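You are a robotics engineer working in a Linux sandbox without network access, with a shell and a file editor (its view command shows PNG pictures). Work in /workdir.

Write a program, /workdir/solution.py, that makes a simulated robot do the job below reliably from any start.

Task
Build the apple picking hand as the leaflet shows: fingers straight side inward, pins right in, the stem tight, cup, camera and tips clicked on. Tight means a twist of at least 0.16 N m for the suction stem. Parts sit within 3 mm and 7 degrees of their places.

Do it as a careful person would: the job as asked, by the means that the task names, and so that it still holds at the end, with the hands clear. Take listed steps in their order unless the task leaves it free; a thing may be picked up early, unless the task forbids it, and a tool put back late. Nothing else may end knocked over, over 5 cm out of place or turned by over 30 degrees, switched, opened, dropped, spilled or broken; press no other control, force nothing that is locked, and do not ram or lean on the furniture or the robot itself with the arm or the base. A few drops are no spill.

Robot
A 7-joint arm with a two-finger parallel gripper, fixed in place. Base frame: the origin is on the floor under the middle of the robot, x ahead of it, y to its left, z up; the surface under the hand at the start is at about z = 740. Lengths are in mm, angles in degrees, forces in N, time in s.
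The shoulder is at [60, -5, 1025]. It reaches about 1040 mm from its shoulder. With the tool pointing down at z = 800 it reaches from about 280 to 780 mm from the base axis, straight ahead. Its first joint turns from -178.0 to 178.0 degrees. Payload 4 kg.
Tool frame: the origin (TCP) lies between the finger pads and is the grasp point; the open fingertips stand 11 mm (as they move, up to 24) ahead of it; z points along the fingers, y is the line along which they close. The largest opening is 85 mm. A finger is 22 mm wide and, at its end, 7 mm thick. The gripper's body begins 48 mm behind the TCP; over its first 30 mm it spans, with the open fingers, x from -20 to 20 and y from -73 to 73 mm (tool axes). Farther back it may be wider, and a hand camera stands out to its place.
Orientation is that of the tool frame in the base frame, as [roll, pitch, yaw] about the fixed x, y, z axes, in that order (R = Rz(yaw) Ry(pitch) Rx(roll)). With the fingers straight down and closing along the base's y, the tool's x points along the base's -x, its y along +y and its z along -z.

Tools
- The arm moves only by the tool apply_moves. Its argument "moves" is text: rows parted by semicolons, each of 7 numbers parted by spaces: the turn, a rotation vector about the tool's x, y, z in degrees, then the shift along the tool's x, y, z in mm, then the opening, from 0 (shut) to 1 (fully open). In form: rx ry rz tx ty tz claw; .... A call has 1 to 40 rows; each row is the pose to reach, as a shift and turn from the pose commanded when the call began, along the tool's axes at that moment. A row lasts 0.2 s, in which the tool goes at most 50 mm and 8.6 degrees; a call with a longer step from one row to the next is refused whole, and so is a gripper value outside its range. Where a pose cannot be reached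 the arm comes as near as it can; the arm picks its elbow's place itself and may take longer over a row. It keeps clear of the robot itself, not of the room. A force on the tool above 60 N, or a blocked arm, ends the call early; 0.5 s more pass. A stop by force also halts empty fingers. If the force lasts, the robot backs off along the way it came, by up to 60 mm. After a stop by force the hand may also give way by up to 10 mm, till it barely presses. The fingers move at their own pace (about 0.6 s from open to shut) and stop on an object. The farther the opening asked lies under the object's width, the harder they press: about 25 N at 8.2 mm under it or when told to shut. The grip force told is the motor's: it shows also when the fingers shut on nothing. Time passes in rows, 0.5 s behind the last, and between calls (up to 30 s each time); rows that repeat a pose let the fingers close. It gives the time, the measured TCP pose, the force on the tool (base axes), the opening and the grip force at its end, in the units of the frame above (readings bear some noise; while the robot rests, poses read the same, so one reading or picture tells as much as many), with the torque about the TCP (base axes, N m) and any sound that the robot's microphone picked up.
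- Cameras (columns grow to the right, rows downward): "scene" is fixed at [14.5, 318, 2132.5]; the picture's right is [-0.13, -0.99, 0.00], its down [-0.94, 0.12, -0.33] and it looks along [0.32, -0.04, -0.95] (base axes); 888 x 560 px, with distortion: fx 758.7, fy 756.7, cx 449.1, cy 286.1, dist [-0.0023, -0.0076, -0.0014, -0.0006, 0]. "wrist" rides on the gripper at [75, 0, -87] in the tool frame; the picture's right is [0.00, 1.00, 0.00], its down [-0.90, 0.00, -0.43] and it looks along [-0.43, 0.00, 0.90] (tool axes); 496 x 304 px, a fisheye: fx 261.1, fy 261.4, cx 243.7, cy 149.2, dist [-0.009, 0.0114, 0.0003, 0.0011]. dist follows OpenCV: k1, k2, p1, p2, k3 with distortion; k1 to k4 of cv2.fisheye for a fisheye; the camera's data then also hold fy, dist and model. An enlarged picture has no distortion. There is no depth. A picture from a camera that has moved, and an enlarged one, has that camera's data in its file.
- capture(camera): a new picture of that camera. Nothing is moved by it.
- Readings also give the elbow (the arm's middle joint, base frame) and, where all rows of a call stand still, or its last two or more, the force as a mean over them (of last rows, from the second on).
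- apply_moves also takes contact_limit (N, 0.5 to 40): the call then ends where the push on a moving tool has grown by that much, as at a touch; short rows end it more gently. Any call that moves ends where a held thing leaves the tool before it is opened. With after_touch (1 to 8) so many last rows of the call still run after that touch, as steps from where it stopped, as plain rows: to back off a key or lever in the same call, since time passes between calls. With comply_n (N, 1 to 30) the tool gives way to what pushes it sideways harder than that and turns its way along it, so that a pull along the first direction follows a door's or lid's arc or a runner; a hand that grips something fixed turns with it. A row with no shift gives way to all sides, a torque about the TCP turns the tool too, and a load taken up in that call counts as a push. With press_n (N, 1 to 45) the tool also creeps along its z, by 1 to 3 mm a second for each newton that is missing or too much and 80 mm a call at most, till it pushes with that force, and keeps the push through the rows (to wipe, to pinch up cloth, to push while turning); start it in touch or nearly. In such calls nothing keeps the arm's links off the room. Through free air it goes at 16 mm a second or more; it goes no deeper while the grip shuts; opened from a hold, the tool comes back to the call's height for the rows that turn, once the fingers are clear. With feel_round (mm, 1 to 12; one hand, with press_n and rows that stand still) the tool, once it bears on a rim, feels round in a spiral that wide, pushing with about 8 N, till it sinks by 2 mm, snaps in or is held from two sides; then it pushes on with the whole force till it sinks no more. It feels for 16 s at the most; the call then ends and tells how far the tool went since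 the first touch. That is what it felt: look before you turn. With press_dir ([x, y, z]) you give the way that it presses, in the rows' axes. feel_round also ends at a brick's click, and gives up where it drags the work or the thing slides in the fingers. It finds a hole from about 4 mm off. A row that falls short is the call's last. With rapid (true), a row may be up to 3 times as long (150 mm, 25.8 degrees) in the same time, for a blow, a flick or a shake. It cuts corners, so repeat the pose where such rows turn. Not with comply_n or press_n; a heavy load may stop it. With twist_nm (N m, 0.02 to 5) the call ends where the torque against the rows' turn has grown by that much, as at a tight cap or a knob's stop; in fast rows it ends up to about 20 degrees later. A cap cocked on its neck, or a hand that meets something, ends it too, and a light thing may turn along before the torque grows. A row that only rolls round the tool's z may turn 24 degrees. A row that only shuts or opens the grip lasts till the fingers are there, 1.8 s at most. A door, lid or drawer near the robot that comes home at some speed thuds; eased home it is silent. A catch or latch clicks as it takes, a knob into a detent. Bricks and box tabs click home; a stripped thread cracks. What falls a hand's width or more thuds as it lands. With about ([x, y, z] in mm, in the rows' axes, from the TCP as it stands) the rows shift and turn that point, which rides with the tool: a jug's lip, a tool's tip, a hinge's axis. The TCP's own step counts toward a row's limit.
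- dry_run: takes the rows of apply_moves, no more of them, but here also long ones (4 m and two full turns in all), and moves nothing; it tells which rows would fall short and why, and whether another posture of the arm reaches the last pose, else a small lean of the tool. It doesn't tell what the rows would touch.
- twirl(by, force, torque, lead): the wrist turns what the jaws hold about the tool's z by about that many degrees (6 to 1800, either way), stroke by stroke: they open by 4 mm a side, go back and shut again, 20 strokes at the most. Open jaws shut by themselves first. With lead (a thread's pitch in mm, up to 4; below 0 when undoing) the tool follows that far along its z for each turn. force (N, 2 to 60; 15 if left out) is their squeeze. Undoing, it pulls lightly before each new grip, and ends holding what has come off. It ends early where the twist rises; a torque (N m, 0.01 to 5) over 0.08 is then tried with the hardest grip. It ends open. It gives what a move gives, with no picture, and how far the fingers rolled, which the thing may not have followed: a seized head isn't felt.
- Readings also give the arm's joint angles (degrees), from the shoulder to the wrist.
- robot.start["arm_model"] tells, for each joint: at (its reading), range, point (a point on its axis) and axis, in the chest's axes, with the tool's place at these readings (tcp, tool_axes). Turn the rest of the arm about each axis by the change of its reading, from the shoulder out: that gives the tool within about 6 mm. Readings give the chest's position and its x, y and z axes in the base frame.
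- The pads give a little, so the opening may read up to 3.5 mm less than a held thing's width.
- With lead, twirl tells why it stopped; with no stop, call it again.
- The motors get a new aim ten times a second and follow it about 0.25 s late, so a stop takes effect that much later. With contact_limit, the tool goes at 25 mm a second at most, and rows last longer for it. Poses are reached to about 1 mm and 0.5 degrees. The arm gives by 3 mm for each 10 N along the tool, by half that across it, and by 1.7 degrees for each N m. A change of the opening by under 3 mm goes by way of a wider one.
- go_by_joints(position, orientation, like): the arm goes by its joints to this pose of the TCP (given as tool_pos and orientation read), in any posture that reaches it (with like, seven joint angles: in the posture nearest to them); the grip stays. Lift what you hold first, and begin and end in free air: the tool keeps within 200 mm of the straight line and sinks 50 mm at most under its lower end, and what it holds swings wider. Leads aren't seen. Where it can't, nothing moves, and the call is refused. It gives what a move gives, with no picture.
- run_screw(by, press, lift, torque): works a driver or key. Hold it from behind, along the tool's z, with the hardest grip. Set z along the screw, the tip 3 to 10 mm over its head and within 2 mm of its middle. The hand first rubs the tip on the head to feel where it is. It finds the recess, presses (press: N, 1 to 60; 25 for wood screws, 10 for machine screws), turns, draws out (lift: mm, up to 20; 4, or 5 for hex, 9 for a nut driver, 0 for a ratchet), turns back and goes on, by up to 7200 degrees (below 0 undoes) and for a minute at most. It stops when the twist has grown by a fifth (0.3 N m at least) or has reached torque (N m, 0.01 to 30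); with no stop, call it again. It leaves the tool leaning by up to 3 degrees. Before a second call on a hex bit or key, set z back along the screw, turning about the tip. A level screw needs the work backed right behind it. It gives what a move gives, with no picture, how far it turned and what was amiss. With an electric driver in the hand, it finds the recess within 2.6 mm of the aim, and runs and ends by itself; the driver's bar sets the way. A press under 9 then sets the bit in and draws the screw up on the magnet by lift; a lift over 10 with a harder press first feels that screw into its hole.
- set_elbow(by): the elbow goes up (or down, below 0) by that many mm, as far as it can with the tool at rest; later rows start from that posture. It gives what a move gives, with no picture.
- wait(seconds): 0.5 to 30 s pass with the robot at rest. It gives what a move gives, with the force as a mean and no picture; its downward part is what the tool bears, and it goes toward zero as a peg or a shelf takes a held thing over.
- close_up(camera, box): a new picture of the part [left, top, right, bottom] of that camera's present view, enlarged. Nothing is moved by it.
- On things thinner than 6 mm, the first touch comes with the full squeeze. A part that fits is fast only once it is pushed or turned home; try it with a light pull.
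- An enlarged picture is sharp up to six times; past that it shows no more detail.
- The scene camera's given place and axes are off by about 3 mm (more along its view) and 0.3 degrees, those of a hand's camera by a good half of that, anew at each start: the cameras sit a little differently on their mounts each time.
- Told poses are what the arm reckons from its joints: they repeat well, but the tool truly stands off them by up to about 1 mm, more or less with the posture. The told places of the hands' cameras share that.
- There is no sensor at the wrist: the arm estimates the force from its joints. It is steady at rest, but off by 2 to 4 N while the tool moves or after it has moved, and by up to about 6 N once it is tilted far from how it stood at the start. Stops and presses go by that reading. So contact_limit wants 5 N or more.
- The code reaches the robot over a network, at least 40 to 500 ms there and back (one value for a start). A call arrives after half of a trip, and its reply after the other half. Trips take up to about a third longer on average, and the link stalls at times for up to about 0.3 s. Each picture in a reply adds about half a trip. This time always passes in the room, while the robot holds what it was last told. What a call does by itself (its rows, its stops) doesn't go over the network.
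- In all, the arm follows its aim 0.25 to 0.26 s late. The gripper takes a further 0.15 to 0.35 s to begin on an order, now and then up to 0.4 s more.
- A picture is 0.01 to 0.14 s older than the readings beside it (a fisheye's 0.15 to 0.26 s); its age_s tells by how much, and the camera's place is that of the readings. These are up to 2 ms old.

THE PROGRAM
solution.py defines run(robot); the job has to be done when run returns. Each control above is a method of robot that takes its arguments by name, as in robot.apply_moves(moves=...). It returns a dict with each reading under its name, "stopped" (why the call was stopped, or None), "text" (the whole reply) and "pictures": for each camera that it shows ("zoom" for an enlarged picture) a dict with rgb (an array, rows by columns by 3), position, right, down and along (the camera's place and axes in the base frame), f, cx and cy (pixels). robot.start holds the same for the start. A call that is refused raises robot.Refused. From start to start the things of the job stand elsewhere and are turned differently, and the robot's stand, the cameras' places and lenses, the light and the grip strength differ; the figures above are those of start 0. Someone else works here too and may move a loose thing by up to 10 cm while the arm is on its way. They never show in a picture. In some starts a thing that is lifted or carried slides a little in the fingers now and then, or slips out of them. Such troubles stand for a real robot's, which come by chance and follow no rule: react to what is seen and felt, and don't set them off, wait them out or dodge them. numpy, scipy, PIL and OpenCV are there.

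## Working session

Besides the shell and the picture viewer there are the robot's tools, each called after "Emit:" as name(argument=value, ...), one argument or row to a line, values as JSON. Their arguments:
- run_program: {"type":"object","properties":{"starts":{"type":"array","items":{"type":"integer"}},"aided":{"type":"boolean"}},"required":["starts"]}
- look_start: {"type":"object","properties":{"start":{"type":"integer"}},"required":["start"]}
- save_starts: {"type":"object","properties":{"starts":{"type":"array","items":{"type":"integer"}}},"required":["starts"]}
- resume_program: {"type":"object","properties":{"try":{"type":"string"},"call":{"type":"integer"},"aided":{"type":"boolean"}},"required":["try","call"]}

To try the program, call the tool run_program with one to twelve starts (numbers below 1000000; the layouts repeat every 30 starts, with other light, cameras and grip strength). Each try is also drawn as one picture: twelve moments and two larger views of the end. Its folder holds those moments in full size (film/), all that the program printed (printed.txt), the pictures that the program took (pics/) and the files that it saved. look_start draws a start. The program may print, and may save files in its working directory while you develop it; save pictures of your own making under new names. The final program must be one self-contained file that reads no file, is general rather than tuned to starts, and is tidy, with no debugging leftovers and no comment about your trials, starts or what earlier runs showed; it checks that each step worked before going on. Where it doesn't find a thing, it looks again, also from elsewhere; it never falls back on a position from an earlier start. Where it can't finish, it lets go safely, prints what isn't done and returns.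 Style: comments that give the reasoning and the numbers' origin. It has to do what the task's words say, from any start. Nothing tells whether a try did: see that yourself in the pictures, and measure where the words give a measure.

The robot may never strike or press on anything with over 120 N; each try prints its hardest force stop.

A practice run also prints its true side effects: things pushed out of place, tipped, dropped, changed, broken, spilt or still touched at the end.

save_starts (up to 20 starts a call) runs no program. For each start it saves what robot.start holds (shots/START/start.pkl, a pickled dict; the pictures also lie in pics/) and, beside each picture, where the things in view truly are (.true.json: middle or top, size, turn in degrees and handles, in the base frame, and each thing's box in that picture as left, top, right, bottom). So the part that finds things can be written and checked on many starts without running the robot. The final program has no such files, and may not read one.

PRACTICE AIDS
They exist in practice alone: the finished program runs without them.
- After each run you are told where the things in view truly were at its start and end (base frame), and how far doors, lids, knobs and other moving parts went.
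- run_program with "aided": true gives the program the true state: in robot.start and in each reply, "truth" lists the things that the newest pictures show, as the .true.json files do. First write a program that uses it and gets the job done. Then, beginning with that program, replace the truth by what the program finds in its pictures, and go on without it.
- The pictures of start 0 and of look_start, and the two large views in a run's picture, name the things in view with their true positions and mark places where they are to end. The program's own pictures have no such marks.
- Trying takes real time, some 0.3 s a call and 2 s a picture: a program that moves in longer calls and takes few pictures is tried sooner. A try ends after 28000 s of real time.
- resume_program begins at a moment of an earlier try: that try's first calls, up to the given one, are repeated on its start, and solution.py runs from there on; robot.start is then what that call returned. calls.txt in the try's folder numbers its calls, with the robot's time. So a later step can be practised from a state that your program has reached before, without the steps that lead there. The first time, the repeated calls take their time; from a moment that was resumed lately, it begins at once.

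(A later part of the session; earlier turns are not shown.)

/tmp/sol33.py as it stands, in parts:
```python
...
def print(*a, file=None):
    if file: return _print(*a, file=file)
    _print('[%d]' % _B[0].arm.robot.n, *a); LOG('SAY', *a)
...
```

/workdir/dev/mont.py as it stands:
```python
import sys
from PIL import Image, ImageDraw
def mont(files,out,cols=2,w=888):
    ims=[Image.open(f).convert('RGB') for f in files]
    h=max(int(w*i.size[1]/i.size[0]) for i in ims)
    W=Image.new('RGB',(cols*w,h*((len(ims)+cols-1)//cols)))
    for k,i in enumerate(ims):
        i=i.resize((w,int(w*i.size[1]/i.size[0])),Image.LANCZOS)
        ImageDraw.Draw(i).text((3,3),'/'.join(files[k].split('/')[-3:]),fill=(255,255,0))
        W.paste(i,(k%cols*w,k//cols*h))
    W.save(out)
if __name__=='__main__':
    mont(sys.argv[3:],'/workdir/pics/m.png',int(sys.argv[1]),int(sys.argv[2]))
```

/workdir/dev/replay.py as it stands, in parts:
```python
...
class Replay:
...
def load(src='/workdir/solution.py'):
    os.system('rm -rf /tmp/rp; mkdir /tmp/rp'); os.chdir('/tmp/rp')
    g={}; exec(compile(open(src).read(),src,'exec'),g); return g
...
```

View /workdir/pics/m.png

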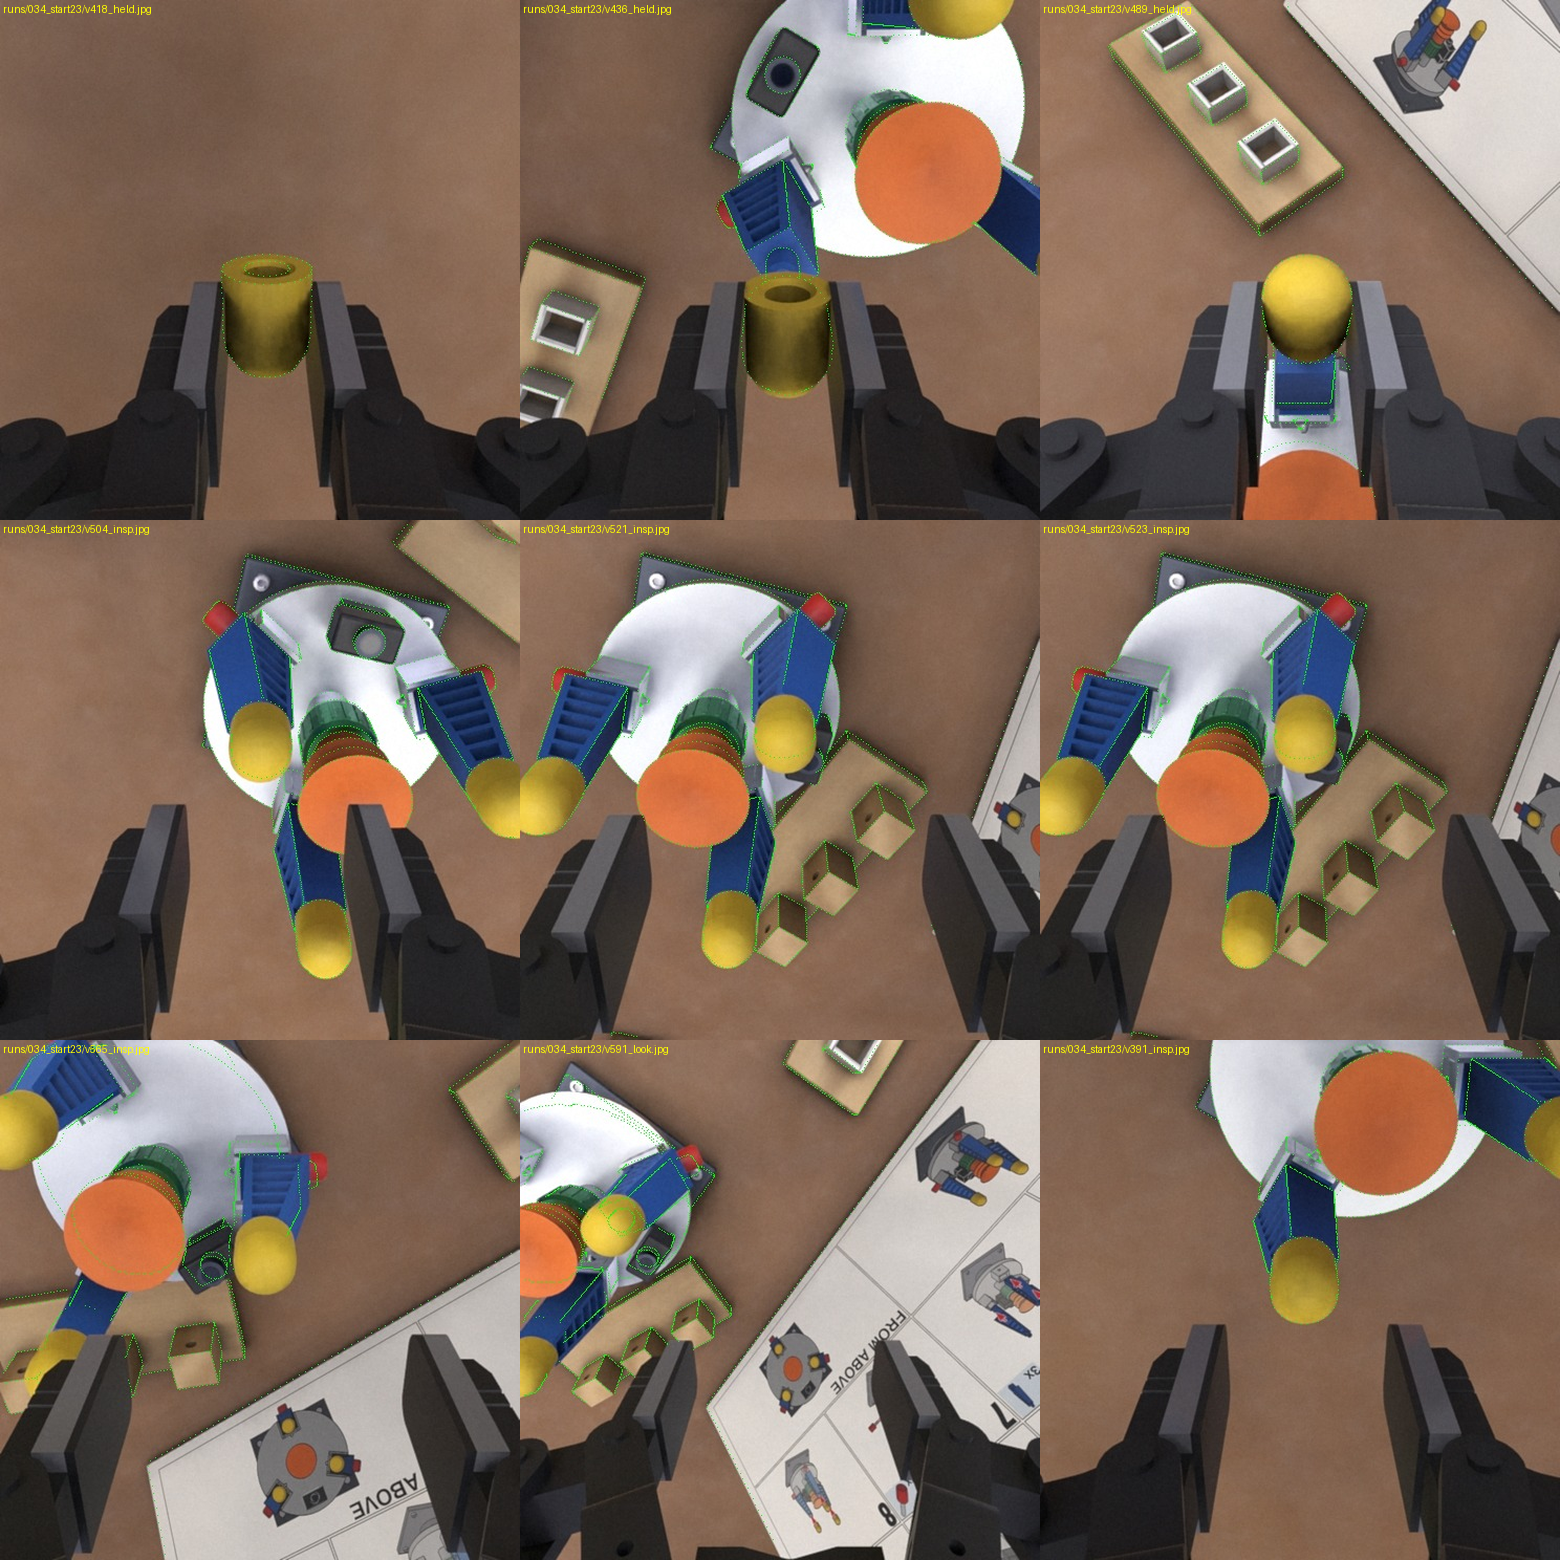

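```bash
cd /workdir/dev; cat src/40_world.py
```

```text
# --------------------------------------------------------------------------------------
# What stands where. Every picture checks all the things that it shows and adds new ones,
# so parts that were moved or dropped are found just as they were at first.
# --------------------------------------------------------------------------------------
class Thing(Body):
    """Something on the table. host is the rack or the palm that it sits in, seat its place on the palm."""

    def __init__(self, kind, pose, height, host=None):
        super().__init__(kind.shape, pose)
        self.kind, self.host, self.seat = kind, host, None
        self.height = height        # of its origin over the table; one picture can't tell it well
        self.up = pose[2, :3]       # in its own frame; each fit sets out from this, lest the errors add up
        self.score, self.scale = 0.0, 0.0       # how well and at how many pixels per mm it was seen
        self.view = None                        # the view that last showed it
        self.tumbled = False                    # whether its pose took several views to find
        self.fast = self.checked = False        # once seated: clicked or screwed tight; seen to be home

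    @property
    def upright(self):
        return abs(self.pose[2, 2]) > 0.98

    @property
    def settled(self):
        """Whether its pose is beyond doubt. A leaning part can pass for a flat one with up to 0.75."""
        return self.tumbled or self.score >= (0.8 if self.host is None else SURE)

    def doubt(self):
        """After the hand has been at a loose part, it has to be found anew."""
        if self.seat is None:
            self.score, self.tumbled = LIKELY, False


class World:
    def __init__(self):
        self.things, self.table = [], TABLE_Z
        self.vacated = []       # spots of the table where parts have stood
        self.anchor = None      # the palm's pose as it was first measured closely

    def one(self, kind):
        return next((thing for thing in self.things if thing.kind is kind), None)

    @property
    def palm(self):
        return self.one(PALM)

    def loose(self, kind):
        return [thing for thing in self.things if thing.kind is kind and thing.seat is None]

    def seated(self, seat):
        return next((thing for thing in self.things if thing.seat is seat), None)

    def free_seats(self, kind):
        return [seat for seat in kind.seats if self.seated(seat) is None]

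    def missing(self, kind):
        return sum(thing.kind is kind and thing.score >= SURE for thing in self.things) < len(kind.seats)

    def besides(self, thing):
        return [other for other in self.things if other is not thing]

    def solid(self):
        """The things that are surely there, and so may be counted on to hide others."""
        return [thing for thing in self.things if thing.score >= SURE or thing.kind not in PARTS]

    def refine(self, view, thing, others, reach=10, yaws=(0,)):
        """A copy of the thing, fitted to the picture within reach of where it is taken to be."""
        kind, scale = thing.kind, view.scale(thing.middle)
        pose = turn_about(thing.middle, turn_onto(thing.pose[:3, :3] @ thing.up, Z)) @ thing.pose
        pose[2, 3] = self.table + thing.height
        others = others + [Body(kind.content.shape, pose @ slot) for slot in kind.slots]
        pose = view.sweep(kind.shape, [turn_about(thing.middle, Z * yaw) @ pose for yaw in yaws],
                          grid(reach, 1.5 / scale), others, kind.colour)
        # Seen end on, a tilt is hard to tell from a shift, so the fit is also tried without one.
        steady = thing.upright if thing.host is None else kind is PIN
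        fits = []
        for tilt_play in (0.1,) if steady else (0.1, 1.5):
            found = Thing(kind, pose, thing.height, thing.host)
            found.pose = view.fit(found, others, (3, 3, 0.3, tilt_play, tilt_play, 4))
            found.score = view.match(found, others, kind.colour if kind in PARTS else None)
            found.view, found.scale = view, scale
            fits.append(found)
        return fits[-1] if fits[-1].score > fits[0].score + 0.05 else fits[0]

    def track(self, view, thing):
        """Bring a thing's pose up to date. False if the view would show it but doesn't."""
        others = [other for other in self.solid() if other is not thing]
        if view.edges(thing, others).share_seen < 0.5:
            return True
        found = self.refine(view, thing, others, yaws=(0,) if thing.kind.round and thing.upright else (0, -3, 3))
        if thing.kind is FINGER and thing.host is not None and shows_bulge(thing, view.eye):
            # It may have been found in a view that couldn't tell which way round it is.
            reverse = self.refine(view, Thing(FINGER, found.pose @ HALF_TURN, thing.height, thing.host), others, 4)
            found = reverse if reverse.score > found.score + 0.05 else found
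        closer = found.scale > 0.6 * thing.scale
        if found.score < (SURE if thing.kind in PARTS and closer and not thing.tumbled else LIKELY):
            # In its rack it may merely be hidden by one of its like that has fallen against it.
            middle = place(thing.pose, thing.shape.painted_corners.mean(axis=0))
            return thing.host is not None and view.read(view.masks[thing.kind.colour], view.project(middle))
        moved = apart(found.pose, thing.pose)[0] > 5
        if (closer and not thing.tumbled) or (found.score >= SURE and (closer or moved)):
            thing.pose, thing.score, thing.scale = found.pose, found.score, found.scale
        thing.view = view
        return True

    def anchor_palm(self, pose):
        """The palm is screwed down: where it seems to have shifted, the frame has, and all else with it."""
        offset = shift((pose - self.palm.pose)[:3, 3])
        for thing in self.things:
            thing.pose = offset @ thing.pose
        self.palm.pose = self.anchor = pose
        self.table = pose[2, 3] - DISC_HEIGHT

    def sight_palm(self, view):
        """Put the palm, with what is on it, where this view has it. False if the view doesn't show it well.

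        The arm's error differs from posture to posture, so each step needs its own sighting.
        All of them set out from the anchor, lest their errors add up.
        """
        palm, others = Body(PALM.shape, self.anchor), self.besides(self.palm)
        start = view.sweep(palm.shape, [palm.pose], grid(5, 1.5 / view.scale(palm.middle)), others)
        palm.pose = view.fit(palm, others, (3, 3, 0.15, 0.01, 0.01, 1), start=start)
        if view.edges(palm, others).share_seen < 0.15 or view.match(palm, others) < 0.45:
            return False
        change = palm.pose @ inverse(self.palm.pose)
        for thing in self.things:
            if thing.kind is PALM or thing.seat is not None:
                thing.pose = change @ thing.pose
        return True

    def find_fixture(self, view, kind, patches):
        """The palm by its disc, the holder by its socket, or a rack by the parts in it."""
        if kind.content:
            looks = [stocked(kind, numbers)
                     for count in (3, 2, 1) for numbers in itertools.combinations(range(3), count)]
        else:
            looks = [(kind.shape, kind.shape.solids[kind is HOLDER])]
        height = DISC_HEIGHT * (kind is PALM)
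        others = [thing for thing in self.things if thing.kind not in (kind, kind.content) and thing.score >= SURE]
        best = None
        for blob, (shape, corners) in itertools.product(patches, looks):
            upright = shift(Z * (self.table + height))
            if max(view.lay_on(blob, corners, turn(Z * yaw) @ upright)[0] for yaw in range(0, 180, 20)) < 0.3:
                continue
            laid = [view.lay_on(blob, corners, turn(Z * yaw) @ upright) for yaw in range(0, 360, 3)]
            most = max(overlap for overlap, _ in laid)
            poses = [pose for overlap, pose in laid if overlap > 0.75 * most]
            scale = view.scale(poses[0][:3, 3])
            body = Body(shape, view.sweep(shape, poses, grid(9, 2 / scale), []))
            body.pose = view.fit(body, others, (3, 3, 0.3, 0.05, 0.05, 4))
            score = view.match(body, others)
            if (score > (best.score if best else 0.5) and view.edges(body, others).share_seen > 0.6
                    and (kind is PALM or not body.touches(self.palm, -3))):
                best = Thing(kind, body.pose, height)
                best.score, best.scale = score, scale
                if score > 0.7 and not kind.content:        # a rack that is one slot off does as well
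                    break
        return best

    def find_palm(self, view):
        patches = blobs(view.masks[PALM.colour] & ~view.cover(view.screens), bridge=3)
        return self.find_fixture(view, PALM, [blob for blob in patches if self.at_hand(view, blob)])

    def at_hand(self, view, blob):
        """Whether a blob lies ahead of the robot and within its reach, unlike things on other tables."""
        arm = view.cast(centroid(blob), self.table) - SHOULDER
        return arm[0] > 0 and 200 < np.hypot(*arm[:2]) < 980

    def find_leaflet(self, view):
        """It stands behind the palm and faces the robot; its edges tell just where."""
        ground = shift(-DISC_HEIGHT * Z) @ self.palm.pose @ shift(170 * X)
        step = 2.5 / view.scale(ground[:3, 3])
        offsets = grid(300, step)
        offsets = offsets[np.abs(offsets[:, 0]) < 90] @ ground[:3, :3].T
        pose = view.sweep(LEAFLET.shape, [ground @ turn(Z * yaw) for yaw in range(-16, 17, 2)],
                          offsets, [], LEAFLET.colour)
        return self.refine(view, Thing(LEAFLET, pose, 0.0), [], yaws=np.arange(-2, 2.1, 0.5))

    def find_part(self, view, kind, blob):
        """The likeliest way in which a part of this kind, in a rack or on the table, makes this blob."""
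        corners, others, found = kind.shape.painted_corners, self.solid(), []
        for out in (0, 7, 14, 21) if kind is PIN else (0,):     # a pin may have been let go half drawn
            if not any(part.score > 0.7 for part in found):
                slots = [(rack, slot @ shift(out * Z))
                         for rack in self.things if rack.kind.content is kind for slot in rack.kind.slots]
                found += [self.refine(view, Thing(kind, rack.pose @ slot, slot[2, 3], rack), others, reach=4)
                          for rack, slot in slots if view.overlap(blob, place(rack.pose @ slot, corners)) > 0.12]
        found = [part for part in found
                 if not any(other.kind is kind and apart(other.pose, part.pose)[0] < 15 for other in others)]
        for rest in kind.rests:
            if max((part.score for part in found), default=0) > (0.7 if found and found[0].host else 0.95):
                break
            alike = kind.round and abs(rest[2, 2]) > 0.98
            laid = [view.lay_on(blob, corners, shift(Z * self.table) @ turn(Z * yaw) @ rest)
                    for yaw in range(0, 360, 360 if alike else 6)]
            # A blob's shape leaves in doubt which end is which, so each quarter turn gets its chance.
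            for quarter in range(0, len(laid), 15):
                overlap, pose = max(laid[quarter:quarter + 15], key=lambda pair: pair[0])
                if overlap > 0.3:
                    found.append(self.refine(view, Thing(kind, pose, rest[2, 3]), others, reach=6,
                                             yaws=(0,) if alike else (0, -4, 4, -10, 10)))
        found = [part for part in found
                 if part.host is not None or not any(part.touches(other, -2) for other in others)]
        # Where the picture is too coarse to tell, a part most likely stands as it was put out.
        return max(found, key=lambda part: part.score + 0.12 * (part.pose[2, 2] > 0.98) / part.scale, default=None)

    def find_tumbled(self, views, kind, spot):
        """A part near spot that lies anyhow, on or against other things, from views of several sides."""
        guesses = [part for part in self.loose(kind)
                   if np.linalg.norm((part.middle - spot)[:2]) < (15 if part.settled else 60)]
        self.things = [thing for thing in self.things if thing not in guesses]
        others = self.solid()

        def rated(part):
            weights = [view.edges(part, others).share_seen + 1e-6 for view in views]
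            part.score = np.average([max(view.match(part, others, colour) for colour in {kind.colour, kind.hue})
                                     for view in views], weights=weights) * min(1, sum(weights))
            return part

        def lodged(pose, socket):
            """A pin lies level, so it stays put with as little as its point in; the farther out, the more it hangs."""
            out = np.clip((inverse(socket) @ pose)[2, 3], 0, PIN.depth - 3 if kind is PIN else 0)
            return any(np.less(apart(socket @ shift(out * Z) @ twin, pose), (3 + out / 8, 10 + out / 2)).all()
                       for twin in kind.twins)

        def fitted(pose, play):
            for _ in range(2):
                pose = views[0].fit(Body(kind.shape, pose), others, np.repeat(play, 3), also=views[1:])
            part = Thing(kind, pose, pose[2, 3] - self.table)
            for seat in self.free_seats(kind):
                if lodged(pose, self.palm.pose @ seat):
                    part.host, part.seat = self.palm, seat
            for rack in others:
                if rack.kind.content is kind and any(lodged(pose, rack.pose @ slot) for slot in rack.kind.slots):
                    part.host = rack
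            return part

        def possible(part):
            """It must bear on something. One of its ends may stick in a socket, but not its middle."""
            lowest = part.heights.min() - self.table
            borne = lowest < 4 or any(part.touches(other, 3) for other in others)
            sunk = lowest < -3 or any(other.shape.distance(place(inverse(other.pose), [part.middle]), 3) < 1
                                      for other in others)
            return part.seat is not None or (borne and not sunk)

        def candidates(view, colour):
            known = [thing for thing in others if thing.kind is kind or colour == 'pale']
            largest = (2 * kind.shape.radius * view.scale(spot + 80 * Z)) ** 2
            return [blob for blob in self.patches(view, colour, known, on_leaflet=colour not in NEUTRAL)
                    if cv2.contourArea(blob) < largest][:8]

        patches = {view: [blob for colour in {kind.colour, kind.hue} for blob in candidates(view, colour)]
                   for view in views}
        meetings = [(point, pairs) for point, pairs in triangulate(patches, self.table + np.arange(4, 170, 2))
                    if np.linalg.norm((point - spot)[:2]) < 90]
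        found = [fitted(pose, (3, 15)) for point, pairs in meetings[:4]
                 for pose in poses_by_outline(kind, point, pairs)]
        # It may also have fallen straight into a seat, where little of it shows.
        found += [fitted(self.palm.pose @ seat, (0.5, 0.7)) for seat in self.free_seats(kind)]
        # A free fit always does a little better than one that keeps to the table.
        best = max(map(rated, guesses + list(filter(possible, found))),
                   key=lambda part: part.score + 0.08 * (part in guesses), default=None)
        if best is None or best.score < 0.5:        # in three views at once, that is as good as SURE in one
            return None
        best.tumbled, best.score = True, max(best.score, SURE)
        best.view, best.scale = views[-1], views[-1].scale(best.middle)
        self.things.append(best)
        return best

    def patches(self, view, colour, known, bridge=5, on_leaflet=False):
        """Blobs of a colour on the table that neither the robot, the leaflet nor these things account for.

        With on_leaflet, they may reach onto it: unlike a printed part, a real one reaches beyond it too.
        """
        robot, leaflet = view.cover(view.screens, grow=5), view.cover([self.one(LEAFLET)], grow=5)
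        screened = robot if on_leaflet else robot | leaflet
        found = [blob for blob in blobs(view.masks[colour] & ~screened & ~view.cover(known), bridge)
                 if not view.read(leaflet, blob).all()]
        ground = found and view.masks['brown'] | robot | leaflet | view.cover(self.things)

        def on_table(blob):
            """With table all round, unlike a leaf on the floor."""
            middle = centroid(blob)
            around = middle + ring(np.linalg.norm(blob - middle, axis=1).max() + 5, 0)[:, :2]
            return self.at_hand(view, blob) and view.read(ground, around).mean() > 0.7

        return list(filter(on_table, found))

    def unexplained(self, view, colour, wanted, but=()):
        """Any thing may account for a neutral colour, but only its like shares a part's hue."""
        known = [thing for thing in self.things if thing not in but and (colour in NEUTRAL or thing.kind is wanted)]
        return self.patches(view, colour, known)

    def hints(self, view, kind):
        """Spots where the view shows at least 30 square mm of a part's colour, but no part for sure."""
        doubtful = [part for part in self.loose(kind) if part.score < SURE]
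        spots = [(view.cast(centroid(blob), self.table + 20), cv2.contourArea(blob))
                 for blob in self.unexplained(view, kind.colour, kind, doubtful)[:3]]
        return [spot for spot, area in spots if area > 30 * view.scale(spot) ** 2]

    def add_parts(self, view, kind):
        """Parts that overlap in the picture make one blob, which gives them up one by one."""
        for _ in self.free_seats(kind):
            count = len(self.things)
            for blob in self.unexplained(view, kind.colour, kind)[:6]:
                part = self.find_part(view, kind, blob)
                if part is not None and part.score > LIKELY:
                    self.things.append(part)
            if len(self.things) == count:
                break

    def add_fixture(self, view, kind, lost):
        """Find a rack or the holder that is unknown or lost.

        A rack that is taken to stand too far along still matches fairly well. So it is also
        looked for anew whenever one of its sort of parts seems to lie outside it.
        """
        old, content = self.one(kind), kind.content
        contested = old is not None and not lost
        if contested and not (content and old.view is view and self.patches(
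                view, content.colour, [part for part in self.things if part.kind is content and part.host])):
            return
        if content:
            pitch = int(SLOT_OFFSETS[-1] * view.scale(view.cast(view.centre, self.table + 50)))
            patches = self.patches(view, content.colour, list(filter(None, map(self.seated, content.seats))), pitch)
        else:
            patches = self.unexplained(view, 'grey', kind, [old])
        found = self.find_fixture(view, kind, patches)
        others = [thing for thing in self.solid() if thing.kind not in (kind, content)]
        if lost and content and not found:      # an empty rack has no colour to go by
            found = self.refine(view, old, others, reach=35, yaws=range(-24, 25, 3))
            found = found if found.score >= SURE else None
        elif found and contested:
            old_score, new_score = (self.refine(view, rack, others, reach=3).score for rack in (old, found))
            found = found if new_score > old_score + 0.04 and apart(old.pose, found.pose)[0] > 8 else None
        if found:
            # Whatever was taken to be in the old one, or where the new one stands, is found anew.
            self.things = [thing for thing in self.besides(old) if not (old and thing.host is old)
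                           and not (thing.kind in PARTS and thing.touches(found, -2))] + [found]

    def update(self, view):
        """Check the known things against the view, then account for the colours that are left over."""
        doubtful = [thing for thing in self.things if thing.kind in PARTS and thing.seat is None
                    and thing.score < SURE and view.frames(view.project(thing.middle))]
        self.things = [thing for thing in self.things if thing not in doubtful]
        gone = [thing for thing in self.things
                if thing.kind not in (PALM, LEAFLET) and thing.seat is None and not self.track(view, thing)]
        self.things = [thing for thing in self.things if thing not in gone or thing.kind not in PARTS]
        # A rack comes before the parts that it holds, and plain colours before the doubtful ones.
        for kind in (FINGER_RACK, PIN_RACK, FINGER, PIN, CUP, STEM, TIP, HOLDER, CAMERA, FILTER):
            if kind in PARTS:
                self.add_parts(view, kind)
            else:
                self.add_fixture(view, kind, self.one(kind) in gone)
```

```bash
cd /workdir/dev; cat replay.py; cat tail.py; grep -n "def fit" -A48 src/30_vision.py; grep -n "def seat_pose" -A14 src/60_plan.py
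```

```text
"""python3 replay.py RUN [N]: replays a recorded try offline up to call N, in /tmp/rp"""
import sys,os,pickle,glob,numpy as np
from PIL import Image
class End(BaseException): pass
class Replay:
    replay=True
    class Refused(Exception): pass
    def __init__(s,run,upto=10**9):
        s.d=sorted(glob.glob('/workdir/runs/*'+run))[-1]
        s.recs=[]; f=open(s.d+'/rec.pkl','rb')
        while True:
            try: s.recs.append(pickle.load(f))
            except Exception: break
        s.zoom=dict(zip([i for i,r in enumerate(s.recs) if r[0]=='close_up'],sorted(glob.glob(s.d+'/pics/*_zoom.png'),key=lambda f:int(os.path.basename(f).split('_')[0]))))
        s.i=0; s.upto=upto; s.start=s.get(0)
    def get(s,i):
        r=s.recs[i][2]
        if isinstance(r,str): raise s.Refused(r)
        for c,p in r['pictures'].items():
            f=s.zoom[i] if c=='zoom' else s.d+'/pics/%03d_%s.png'%(i,c)
            if os.path.exists(f): p['rgb']=np.array(Image.open(f).convert('RGB'))
        return r
    def __getattr__(s,name):
        def call(**k):
            s.i+=1
            if s.i>s.upto or s.i>=len(s.recs): raise End('end %d'%s.i)
            if s.recs[s.i][0]!=name: raise End('diverged at %d: %s vs recorded %s'%(s.i,name,s.recs[s.i][0]))
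            return s.get(s.i)
        return call
def play(run,upto=10**9,src='/workdir/solution.py',hook=None):
    os.system('rm -rf /tmp/rp; mkdir /tmp/rp'); os.chdir('/tmp/rp')
    g={}; exec(compile(open(src).read(),src,'exec'),g); r=Replay(run,upto)
    if hook: hook(g)
    try: g['run'](r)
    except End as e: print(e)
    return g,g['_B'][0],r
def load(src='/workdir/solution.py'):
    os.system('rm -rf /tmp/rp; mkdir /tmp/rp'); os.chdir('/tmp/rp')
    g={}; exec(compile(open(src).read(),src,'exec'),g); return g
def at(g,r,i):
    """builder restored to just before picture i (r: Replay); its next close_up gives that picture"""
    rec=g['_Rec'](r); b=g['Builder'](rec); g['_restore'](b,r.recs[i][3]); r.i=rec.n=i-1; return b
if __name__=='__main__': play(sys.argv[1],*map(int,sys.argv[2:3]))


# ---- dev harness ----
import pickle as _pk, time as _time, traceback as _tb
np.set_printoptions(suppress=True, linewidth=200, precision=2)
def _pv(T): return np.r_[T[:3,3], turn_of(T)].round(2)
_B = []; _MAX = 1500
def LOG(*a):
    with open('log.txt', 'a') as f: print(*a, file=f)
def _bare(r):
    d = dict(r); d['pictures'] = {c: {a: b for a, b in p.items() if a != 'rgb'} for c, p in (r.get('pictures') or {}).items()}
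    return d
_K = {k.name: k for k in (*PARTS, PALM, LEAFLET, HOLDER, FINGER_RACK, PIN_RACK)}
def _snap(b):
    w = b.world
    def ix(t): return next((n for n, o in enumerate(w.things) if o is t), None)
    def sx(k, seat): return next((n for n, o in enumerate(k.seats) if o is seat), None)
    return dict(things=[(t.kind.name, t.pose, t.height, ix(t.host), sx(t.kind, t.seat), t.score, t.scale) for t in w.things], flags=[(t.tumbled, t.fast, t.checked) for t in w.things], ups=[t.up for t in w.things],
                w={a: getattr(w, a) for a in ('table', 'vacated', 'anchor')}, err=b.scene_error,
                arm={a: getattr(b.arm, a) for a in ('mount', 'aim', 'opening', 'tare', 'pose', 'width', 'joints', 'elbow', 'force')},
                kind=b.kind and b.kind.name, grasp=b.grasp and tuple(b.grasp), goal=b.goal and b.kind and sx(b.kind, b.goal.seat))
def _restore(b, d):
    w = b.world; w.__dict__.update(d['w']); b.arm.__dict__.update(d['arm']); b.scene_error = d['err']
    w.things = [Thing(_K[t[0]], t[1], t[2]) for t in d['things']]
    for t, (_, _, _, host, seat, t.score, t.scale) in zip(w.things, d['things']):
        t.host = None if host is None else w.things[host]; t.seat = None if seat is None else t.kind.seats[seat]
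    for n, t in enumerate(w.things): t.tumbled, t.fast, t.checked = d['flags'][n] if 'flags' in d else (False, t.seat is not None, t.seat is not None)
    for t, up in zip(w.things, d.get('ups', ())): t.up = up
    b.kind = d['kind'] and _K[d['kind']]; b.grasp = d['grasp'] and Grasp(*d['grasp'])
    if b.grasp and d['goal'] is not None: b.goal = b.planner.seat_berth(b.kind, b.kind.seats[d['goal']])
class _Rec:
    def __init__(s, robot):
        s._r = robot; s.start = robot.start; s.Refused = robot.Refused; s.n = 0; s.t = 0
        s.f = None if type(robot).__name__ == 'Replay' else open('rec.pkl', 'wb')
        s.dump(('start', {}, _bare(robot.start)))
    def dump(s, x):
        if s.f: _pk.dump(x, s.f); s.f.flush()
    def __getattr__(s, name):
        def call(**k):
            s.n += 1
            if s.n > _MAX: raise SystemError('too many calls')
            try: r = getattr(s._r, name)(**k)
            except s.Refused as e:
                s.dump((name, k, str(e))); LOG(s.n, 'REFUSED', name, e); raise
            s.dump((name, {a: b for a, b in k.items() if a != 'moves'}, _bare(r), _snap(_B[0]) if name == 'close_up' else None))
            if 'time_s' not in r:
                LOG(' ', s.n, name, k); return r
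            s.t = r['time_s']
            kk = {a: (b.count(';') + 1 if a == 'moves' else b) for a, b in k.items() if a not in ('press_dir', 'position', 'orientation', 'like')}
            LOG(' ', s.n, name[:5], kk, 't', r['time_s'], r['tool_pos'], 'F', r['ft_force'], 'w', '%s/%.0f' % (r['grip_width'], r['finger_force']), 'q', np.round(r['joint angles']).astype(int), r.get('heard') or '', r.get('fingers rolled') or '', r['stopped'] or '')
            return r
        return call
def _draw(view, bodies, name):
    im = view.rgb.copy(); sc = view.screens
    for b in bodies:
        view.screens = [s for s in sc if s is not b]
        e = view.edges(b, [o for o in bodies if o is not b], 2000); p = np.round(e.pixels).astype(int)
        im[p[:, 1], p[:, 0]] = (0, 255, 0) if getattr(b, 'score', 1) >= SURE else (255, 0, 255)
    view.screens = sc
    cv2.imwrite('v%03d_%s.jpg' % (_B[0].arm.robot.n, name), im[..., ::-1], [cv2.IMWRITE_JPEG_QUALITY, 92])
_LOGF = 'log.txt'
def _wrap(cls, name, after):
    f = getattr(cls, name)
    def g(self, *a, **k):
        pre = getattr(self, 'grasp', None)
        r = f(self, *a, **k)
        try: after(self, r, pre, *a)
        except Exception: LOG('HARNESS', _tb.format_exc())
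        return r
    setattr(cls, name, g)
_wrap(Builder, '__init__', lambda s, r, p, *a: _B.insert(0, s))
def _upd(s, r, p, view):
    LOG('UPDATE', ' '.join('%s:%.2f%s' % (t.kind.name[-4:], t.score, '' if t.upright or t.host else 'L') for t in s.things if t.view is view), '| n', len(s.things)); _draw(view, s.things, 'look')
_wrap(World, 'update', _upd)
_wrap(World, 'sight_palm', lambda s, r, p, v: LOG('PALM', r, _pv(s.palm.pose), 'seen %.2f match %.2f' % (v.edges(s.palm, s.besides(s.palm)).share_seen, v.match(s.palm, s.besides(s.palm)))))
_ref = World.refine
def _refine(s, view, thing, others, reach=10, **k):
    r = _ref(s, view, thing, others, reach, **k)
    if reach > 30: LOG('DRAW', _pv(inverse(thing.pose) @ r.pose)[[0, 1, 5]], '%.2f' % r.score)
    return r
World.refine = _refine
_wrap(Arm, 'calibrate_camera', lambda s, r, p: LOG('CALIB', r, _pv(s.mount)))
_wrap(Arm, 'hand_view', lambda s, r, p, *a: setattr(s, 'last_view', r))
def _tl(T): return 'tilt %d roll %d' % (angle_between(T[:3, 2], -Z), roll_of(T))
_wrap(Planner, 'plan', lambda s, r, p, part: r and LOG('PLAN', part.kind.name, _pv(r.part.pose), _tl(r.visit.tool), 'cost %.1f %.1f' % (r.grasp.cost, r.visit.cost), 'open', r.visit.opening, 'hold', _pv(r.grasp.hold), 'to', r.goal.host and r.goal.host.kind.name))
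_wrap(Planner, 'slide', lambda s, r, p, rack, goal: r and LOG('SLIDE', _pv(inverse(rack.pose) @ goal)[[0, 1, 5]], 'post', (inverse(rack.pose) @ r.part.pose)[1, 3].round(), _tl(r.visit.tool), 'cost %.1f %.1f' % (r.grasp.cost, r.visit.cost), r.visit.opening))
_wrap(Planner, 'rake', lambda s, r, p, part: LOG('RAKE', part.kind.name, part.middle.round(), _tl(r[0]), r[1].round()))
def _held(s, r, p, view):
    pads = shift(Z * (fingertip(p.width) - 8))
    LOG('HELD', s.kind.name, 'moved', _pv(inverse(pads) @ s.grasp.hold @ inverse(p.hold) @ pads), 'foot', (s.grasp.hold - p.hold)[:3, 3], 'match %.2f' % view.match(r, []))
_wrap(Builder, 'sight_held', _held)
def _put(s, r, p, kind, grasp, goal):
    LOG('PUT', kind.name, _tl(r.tool), 'at', _pv(r.tool)[:3], 'open', r.opening, r.berth.host and r.berth.host.kind.name)
    v = s.arm.last_view
    if len(v.screens) > 1 and not hasattr(v, 'drawn'): v.drawn = 1; _draw(v, s.world.things + v.screens[1:], 'held')
_wrap(Planner, 'put', _put)
_wrap(Builder, 'insert', lambda s, r, p, v: LOG('INSERT', s.kind.name, bool(r), s.arm.sounds))
_insp = Builder.inspect
def _inspect(s, part, *a, **k):
    r = None
    try: r = _insp(s, part, *a, **k); return r
    finally:
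        v = s.arm.last_view
        LOG('INSPECT', part.kind.name, r and np.round(r, 2), 'match %.2f' % v.match(part, s.world.besides(part))); _draw(v, s.world.besides(part) + [part], 'insp')
Builder.inspect = _inspect
def _tum(s, r, p, views, kind, spot):
    LOG('TUMBLED', kind.name, np.round(spot), r and ('%.2f' % r.score, np.round(r.middle, 1), 'axis', r.pose[:3, 2], 'low %.1f' % (r.heights.min() - s.table), r.seat is not None))
    for n, v in enumerate(views): _draw(v, s.things, 'tum%d' % n)
_wrap(World, 'find_tumbled', _tum)
_print = print
def print(*a, file=None):
    if file: return _print(*a, file=file)
    _print('[%d]' % _B[0].arm.robot.n, *a); LOG('SAY', *a)
_run = run
def run(robot):
    t = _time.time(); r = _Rec(robot)
    try: _run(r)
    except Exception: LOG(_tb.format_exc()); raise
    print('calls', r.n, 'sim', r.t, 'real', round(_time.time() - t))
154:    def fit(self, body, others, play, axes=None, start=None, swell=0.01, also=()):
155-        """The pose that lays the body's edges on the picture's.
156-
157-        play is how far it may be from its present pose: three shifts and three turns in the
158-        frame axes (if left out, the base's axes through its middle). The search begins at start.
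159-        swell is by how many pixels blur may grow or shrink the outline, which in a small thing
160-        would else pass for a change of distance. also are more views that it has to agree with.
161-        """
162-        axes = shift(body.middle) if axes is None else axes
163-        pose = body.pose if start is None else start
164-        # Neighbouring edge points err alike, so the play is made to weigh as much as four.
165-        stiffness = 4 / np.square([*play, swell])
166-        for reach in (max(5, round(1.6 * self.scale(body.middle))), 4, 3, 2, 2):
167-            seen = [view.edges(Body(body.shape, pose), others) for view in (self, *also)]
168-            rows = [(*edges.gaps(reach), edges.slopes(axes), edges.painted)
169-                    for edges in seen if len(edges.points) >= 12]
170-            if not rows:
171-                break
172-            gaps, found, slopes, painted = map(np.concatenate, zip(*rows))
173-            moved = inverse(axes) @ pose @ inverse(body.pose) @ axes
174-            so_far, step = np.r_[moved[:3, 3], turn_of(moved), 0], np.zeros(7)
175-            for _ in range(10):
176-                misses = (gaps - slopes @ step) / max(reach / 4, 0.5)
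177-                weighted = slopes.T * found * np.where(painted, 1, 0.3) / (1 + misses ** 2)
178-                step = np.linalg.solve(weighted @ slopes + np.diag(stiffness),
179-                                       weighted @ gaps - stiffness * so_far)
180-            pose = axes @ shift(step[:3]) @ turn(step[3:6]) @ inverse(axes) @ pose
181-        return pose
182-
183-    def match(self, body, others, colour=None, way=None):
184-        """From 0 to 1, how well the picture bears the body out: by its edges and its colour.
185-
186-        With way, a direction, just those parts of its outline count that tell where along it it is.
187-        """
188-        edges = self.edges(body, others)
189-        if len(edges.points) < 12:
190-            return 0.0
191-        gaps, found = edges.gaps(3)
192-        weights = np.ones(len(gaps))
193-        if way is not None:
194-            across = dot(edges.normals, unit(self.project(edges.points + way) - edges.pixels))
195-            weights = edges.border * across ** 2 + 1e-3
196-        support = np.average(found & (np.abs(gaps) < max(1.2, 0.4 * self.scale(body.middle))), weights=weights)
197-        if colour is None or edges.border.sum() < 8:
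198-            return support
199-        coloured = np.average(edges.bounds(self.masks[colour], edges.pixels), weights=weights * edges.border)
200-        return np.sqrt(support * coloured)
201-
202-
73:    def seat_pose(self, kind, seat):
74-        """A tip's seat is its finger's stud, which the play in the socket lets stand up to 3 mm off."""
75-        if kind is TIP:
76-            number = next(n for n, other in enumerate(TIP.seats) if other is seat)
77-            return self.world.seated(FINGER.seats[number]).pose @ inverse(FINGER.seats[number]) @ seat
78-        return self.world.palm.pose @ seat
79-
80-    def free_spots(self, obstacles):
81-        """The three roomiest spots within easy reach. Lying between things, they are on the table."""
82-        middles = np.array([thing.middle for thing in obstacles if thing.score >= SURE or thing.kind not in PARTS])
83-        spots = np.vstack([(a + b) / 2 for a, b in itertools.combinations([*middles, *self.world.vacated], 2)]
84-                          + self.world.vacated) * (1, 1, 0) + Z * self.world.table
85-        taken = np.vstack([place(thing.pose, thing.shape.probes[::3]) for thing in obstacles])
86-        room = np.linalg.norm(spots[:, None, :2] - taken[:, :2], axis=2).min(axis=1)
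87-        merit = np.minimum(room, 110) - 0.2 * np.abs(np.linalg.norm((spots - SHOULDER)[:, :2], axis=1) - 520)
```

```bash
cd /workdir/dev; cat > t36.py <<'E'
import sys,pickle,numpy as np, replay as R
g=R.load(); r=R.Replay('034_start23')
np.set_printoptions(suppress=True,precision=2,linewidth=200)
last=None
for i,rec in enumerate(r.recs):
    if rec[0]=='close_up' and i>355 and i<600:
        s=rec[3]; T=s['things']
        palm=[t for t in T if t[0]=='palm'][0][1]
        out=[]
        for t in T:
            if t[0]=='finger' and t[4] is not None:
                rel=g['inverse'](palm@g['FINGER'].seats[t[4]])@t[1]
                out.append('%d:%s'%(t[4],g['_pv'](rel@g['shift'](90*g['Z']))[[0,1,2,3,4,5]].round(1)))
        line=str(g['_pv'](palm).round(1))+' '+' '.join(out)
        if line!=last: print(i,line)
        last=line
E
python3 t36.py; grep -n "PALM" ../runs/034_start23/log.txt | tail -32 | cut -c1-120;  R=../runs/034_start23; python3 mont.py 3 520 $R/v425_look.jpg $R/v427_look.jpg $R/v430_look.jpg $R/v446_held.jpg $R/v456_held.jpg $R/v492_held.jpg
```

```text
357 [ 572.7 -347.2  790.9    0.    -0.   -45. ] 2:[ 0.2  0.1 90.  -0.1  0.1  0.2] 0:[ 0.   0.2 90.  -0.1  0.1  0.1] 1:[-0.1 -0.2 90.   0.1 -0.1  0.7]
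371 [ 572.3 -347.2  790.9    0.    -0.   -45. ] 2:[-0.2  0.3 90.  -0.1 -0.1  0.8] 0:[-0.2 -0.2 90.   0.2 -0.  -0.2] 1:[-0.1 -0.2 90.   0.1 -0.1  0.7]
374 [ 572.6 -346.8  790.9    0.    -0.   -45. ] 2:[-0.2  0.3 90.  -0.1 -0.1  0.8] 0:[-0.2 -0.2 90.   0.2 -0.  -0.2] 1:[-0.1 -0.2 90.   0.1 -0.1  0.7]
391 [ 572.3 -346.9  791.     0.    -0.   -45. ] 2:[-0.3  0.4 90.  -0.1 -0.2  0.7] 0:[-0.2 -0.2 90.   0.2 -0.  -0.2] 1:[-0.1 -0.1 90.   0.1 -0.1  0.4]
394 [ 572.4 -347.2  790.9    0.    -0.   -45. ] 2:[-0.3  0.4 90.  -0.1 -0.2  0.7] 0:[-0.2 -0.2 90.   0.2 -0.  -0.2] 1:[-0.1 -0.1 90.   0.1 -0.1  0.4]
446 [ 572.4 -346.9  791.     0.    -0.   -45. ] 2:[-0.3  0.4 90.  -0.1 -0.2  0.7] 0:[ 0.  -0.4 90.   0.2  0.1 -0.1] 1:[-0.1 -0.1 90.   0.1 -0.1  0.4]
456 [ 572.6 -346.7  791.     0.    -0.   -45. ] 2:[-0.3  0.4 90.  -0.1 -0.2  0.7] 0:[-0.2 -0.4 90.   0.2  0.  -0.1] 1:[-0.1 -0.1 90.   0.1 -0.1  0.4]
469 [ 572.8 -346.7  791.     0.    -0.   -45. ] 2:[-0.3  0.4 90.  -0.1 -0.2  0.7] 0:[-0.3 -0.5 90.   0.2  0.  -0.2] 1:[-0.1 -0.1 90.   0.1 -0.1  0.4]
492 [ 575.2 -344.7  790.9    0.    -0.   -44.9] 2:[-0.3  0.4 90.  -0.1 -0.2  0.7] 0:[ 0.5 -1.5 89.7  0.9  0.5 -0.1] 1:[-0.1 -0.1 90.   0.1 -0.1  0.4]
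500 [ 573.  -347.8  790.9    0.    -0.   -45. ] 2:[-0.3  0.1 90.   0.  -0.2  0.4] 0:[-0.  -0.4 87.4  0.1  0.2 -0.2] 1:[-0.1 -0.1 90.   0.1 -0.1  0.4]
502 [ 572.7 -347.4  790.9    0.    -0.   -45.2] 2:[-0.3  0.1 90.   0.  -0.2  0.4] 0:[-0.  -0.4 87.4  0.1  0.2 -0.2] 1:[-0.1 -0.1 90.   0.1 -0.1  0.4]
504 [ 572.5 -346.7  790.9    0.    -0.   -45. ] 2:[-0.3  0.1 90.   0.  -0.2  0.4] 0:[-0.  -0.4 87.4  0.1  0.2 -0.2] 1:[-0.1 -0.1 90.   0.1 -0.1  0.4]
507 [ 572.6 -346.7  790.9    0.    -0.   -45. ] 2:[-0.3  0.1 90.   0.  -0.2  0.4] 0:[-0.  -0.4 87.4  0.1  0.2 -0.2] 1:[-0.1 -0.1 90.   0.1 -0.1  0.4]
519 [ 572.8 -347.1  790.9    0.    -0.   -45. ] 2:[-0.3  0.1 90.   0.  -0.2  0.4] 0:[-0.  -0.4 87.4  0.1  0.2 -0.2] 1:[-0.1 -0.1 90.   0.1 -0.1  0.4]
521 [ 572.9 -346.7  790.9    0.    -0.   -45. ] 2:[-0.3  0.1 90.   0.  -0.2  0.4] 0:[-0.  -0.4 87.4  0.1  0.2 -0.2] 1:[-0.1 -0.1 90.   0.1 -0.1  0.4]
522 [ 573.  -347.1  790.9    0.    -0.   -45.1] 2:[-0.3  0.1 90.   0.  -0.2  0.4] 0:[-0.  -0.4 87.4  0.1  0.2 -0.2] 1:[-0.1 -0.1 90.   0.1 -0.1  0.4]
523 [ 573.  -347.1  790.9    0.    -0.   -45.1] 2:[-0.3  0.1 89.9  0.  -0.2  0.4] 0:[-0.  -0.4 87.4  0.1  0.2 -0.2] 1:[-0.1 -0.  90.   0.1 -0.1  0.4]
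525 [ 573.  -347.   790.9    0.    -0.   -45.1] 2:[-0.3  0.1 89.9  0.  -0.2  0.4] 0:[-0.  -0.4 87.3  0.1  0.2 -0.2] 1:[-0.1 -0.  89.9  0.1 -0.1  0.4]
535 [ 572.7 -346.9  790.9    0.    -0.   -45. ] 2:[-0.3  0.1 89.8  0.  -0.2  0.4] 0:[-0.1 -0.4 87.2  0.1  0.2 -0.2] 1:[-0.1 -0.  89.8  0.1 -0.1  0.4]
537 [ 572.9 -346.8  790.9    0.    -0.   -45. ] 2:[-0.3  0.1 89.6  0.  -0.2  0.4] 0:[-0.1 -0.4 87.1  0.1  0.2 -0.2] 1:[-0.1 -0.  89.6  0.1 -0.1  0.4]
538 [ 572.8 -346.6  790.9    0.    -0.   -45. ] 2:[-0.3  0.1 89.3  0.  -0.2  0.4] 0:[-0.1 -0.4 86.7  0.1  0.2 -0.2] 1:[-0.1 -0.  89.3  0.1 -0.1  0.4]
539 [ 572.7 -346.6  790.9    0.    -0.   -45.1] 2:[-0.3  0.1 88.6  0.  -0.2  0.4] 0:[-0.1 -0.4 86.1  0.1  0.2 -0.2] 1:[-0.1 -0.  88.6  0.1 -0.1  0.4]
541 [ 572.7 -346.5  790.9    0.    -0.   -45. ] 2:[-0.3  0.  87.3  0.  -0.2  0.4] 0:[-0.2 -0.4 84.8  0.1  0.2 -0.2] 1:[-0.   0.  87.3  0.1 -0.1  0.4]
561 [ 572.9 -346.9  790.9    0.    -0.   -44.9] 2:[-0.2 -0.1 84.6  0.  -0.2  0.4] 0:[-0.2 -0.3 82.2  0.1  0.2 -0.2] 1:[ 0.   0.1 84.6  0.1 -0.1  0.4]
565 [ 573.  -346.8  790.9    0.    -0.   -45. ] 2:[-0.1 -0.3 79.6  0.  -0.2  0.4] 0:[-0.4 -0.3 77.3  0.1  0.2 -0.2] 1:[ 0.2  0.3 79.6  0.1 -0.1  0.4]
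567 [ 572.5 -347.   790.9    0.    -0.   -45. ] 2:[ 0.  -0.6 70.3  0.  -0.2  0.4] 0:[-0.8 -0.2 68.3  0.1  0.2 -0.2] 1:[ 0.4  0.6 70.3  0.1 -0.1  0.4]
389:PALM True [ 572.84 -346.84  790.92    0.     -0.    -45.09] seen 0.25 match 0.88
400:PALM True [ 572.97 -346.75  790.92    0.     -0.    -45.07] seen 0.23 match 0.78
454:PALM False [ 572.97 -346.75  790.92    0.     -0.    -45.07] seen 0.00 match 0.00
492:PALM False [ 572.97 -346.75  790.92    0.     -0.    -45.07] seen 0.14 match 0.45
503:PALM True [ 572.72 -347.2   790.94    0.     -0.    -45.03] seen 0.36 match 0.80
540:PALM True [ 572.33 -347.19  790.91    0.     -0.    -45.01] seen 0.42 match 0.73
551:PALM True [ 572.61 -346.79  790.91    0.     -0.    -45.02] seen 0.48 match 0.64
571:PALM True [ 572.26 -346.86  790.95    0.     -0.    -44.95] seen 0.40 match 0.80
582:PALM True [ 572.37 -347.25  790.93    0.     -0.    -44.98] seen 0.41 match 0.81
625:PALM False [ 572.37 -347.25  790.93    0.     -0.    -44.98] seen 0.00 match 0.00
652:PALM True [ 572.37 -346.9   790.98    0.     -0.    -45.04] seen 0.40 match 0.86
668:PALM True [ 572.61 -346.72  790.98    0.     -0.    -45.03] seen 0.40 match 0.84
684:PALM True [ 572.75 -346.7   790.99    0.     -0.    -45.01] seen 0.40 match 0.88
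703:PALM False [ 572.75 -346.7   790.99    0.     -0.    -45.01] seen 0.00 match 0.00
732:PALM True [ 575.17 -344.72  790.92    0.     -0.    -44.87] seen 0.17 match 0.50
738:PALM True [ 572.99 -347.83  790.92    0.     -0.    -45.01] seen 0.22 match 0.85
749:PALM True [ 572.74 -347.38  790.93    0.     -0.    -45.18] seen 0.28 match 0.59
752:PALM True [ 572.5  -346.71  790.92    0.     -0.    -45.01] seen 0.38 match 0.70
755:PALM True [ 572.59 -346.74  790.92    0.     -0.    -45.04] seen 0.56 match 0.72
776:PALM True [ 572.76 -347.14  790.92    0.     -0.    -44.99] seen 0.46 match 0.73
779:PALM True [ 572.86 -346.69  790.91    0.     -0.    -44.98] seen 0.33 match 0.74
782:PALM True [ 573.01 -347.07  790.93    0.     -0.    -45.1 ] seen 0.54 match 0.81
785:PALM True [ 573.02 -347.07  790.92    0.     -0.    -45.08] seen 0.50 match 0.78
788:PALM True [ 573.02 -347.05  790.92    0.     -0.    -45.08] seen 0.50 match 0.80
806:PALM True [ 572.67 -346.88  790.92    0.     -0.    -45.01] seen 0.49 match 0.79
809:PALM True [ 572.86 -346.79  790.92    0.     -0.    -45.04] seen 0.27 match 0.83
812:PALM True [ 572.76 -346.55  790.93    0.     -0.    -45.05] seen 0.37 match 0.86
815:PALM True [ 572.67 -346.58  790.92    0.     -0.    -45.06] seen 0.37 match 0.84
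818:PALM True [ 572.73 -346.53  790.92    0.     -0.    -45.03] seen 0.38 match 0.71
851:PALM True [ 572.9  -346.86  790.92    0.     -0.    -44.94] seen 0.19 match 0.64
854:PALM True [ 572.95 -346.8   790.93    0.     -0.    -45.05] seen 0.23 match 0.37
859:PALM True [ 572.54 -346.96  790.91    0.     -0.    -44.98] seen 0.34 match 0.31
```

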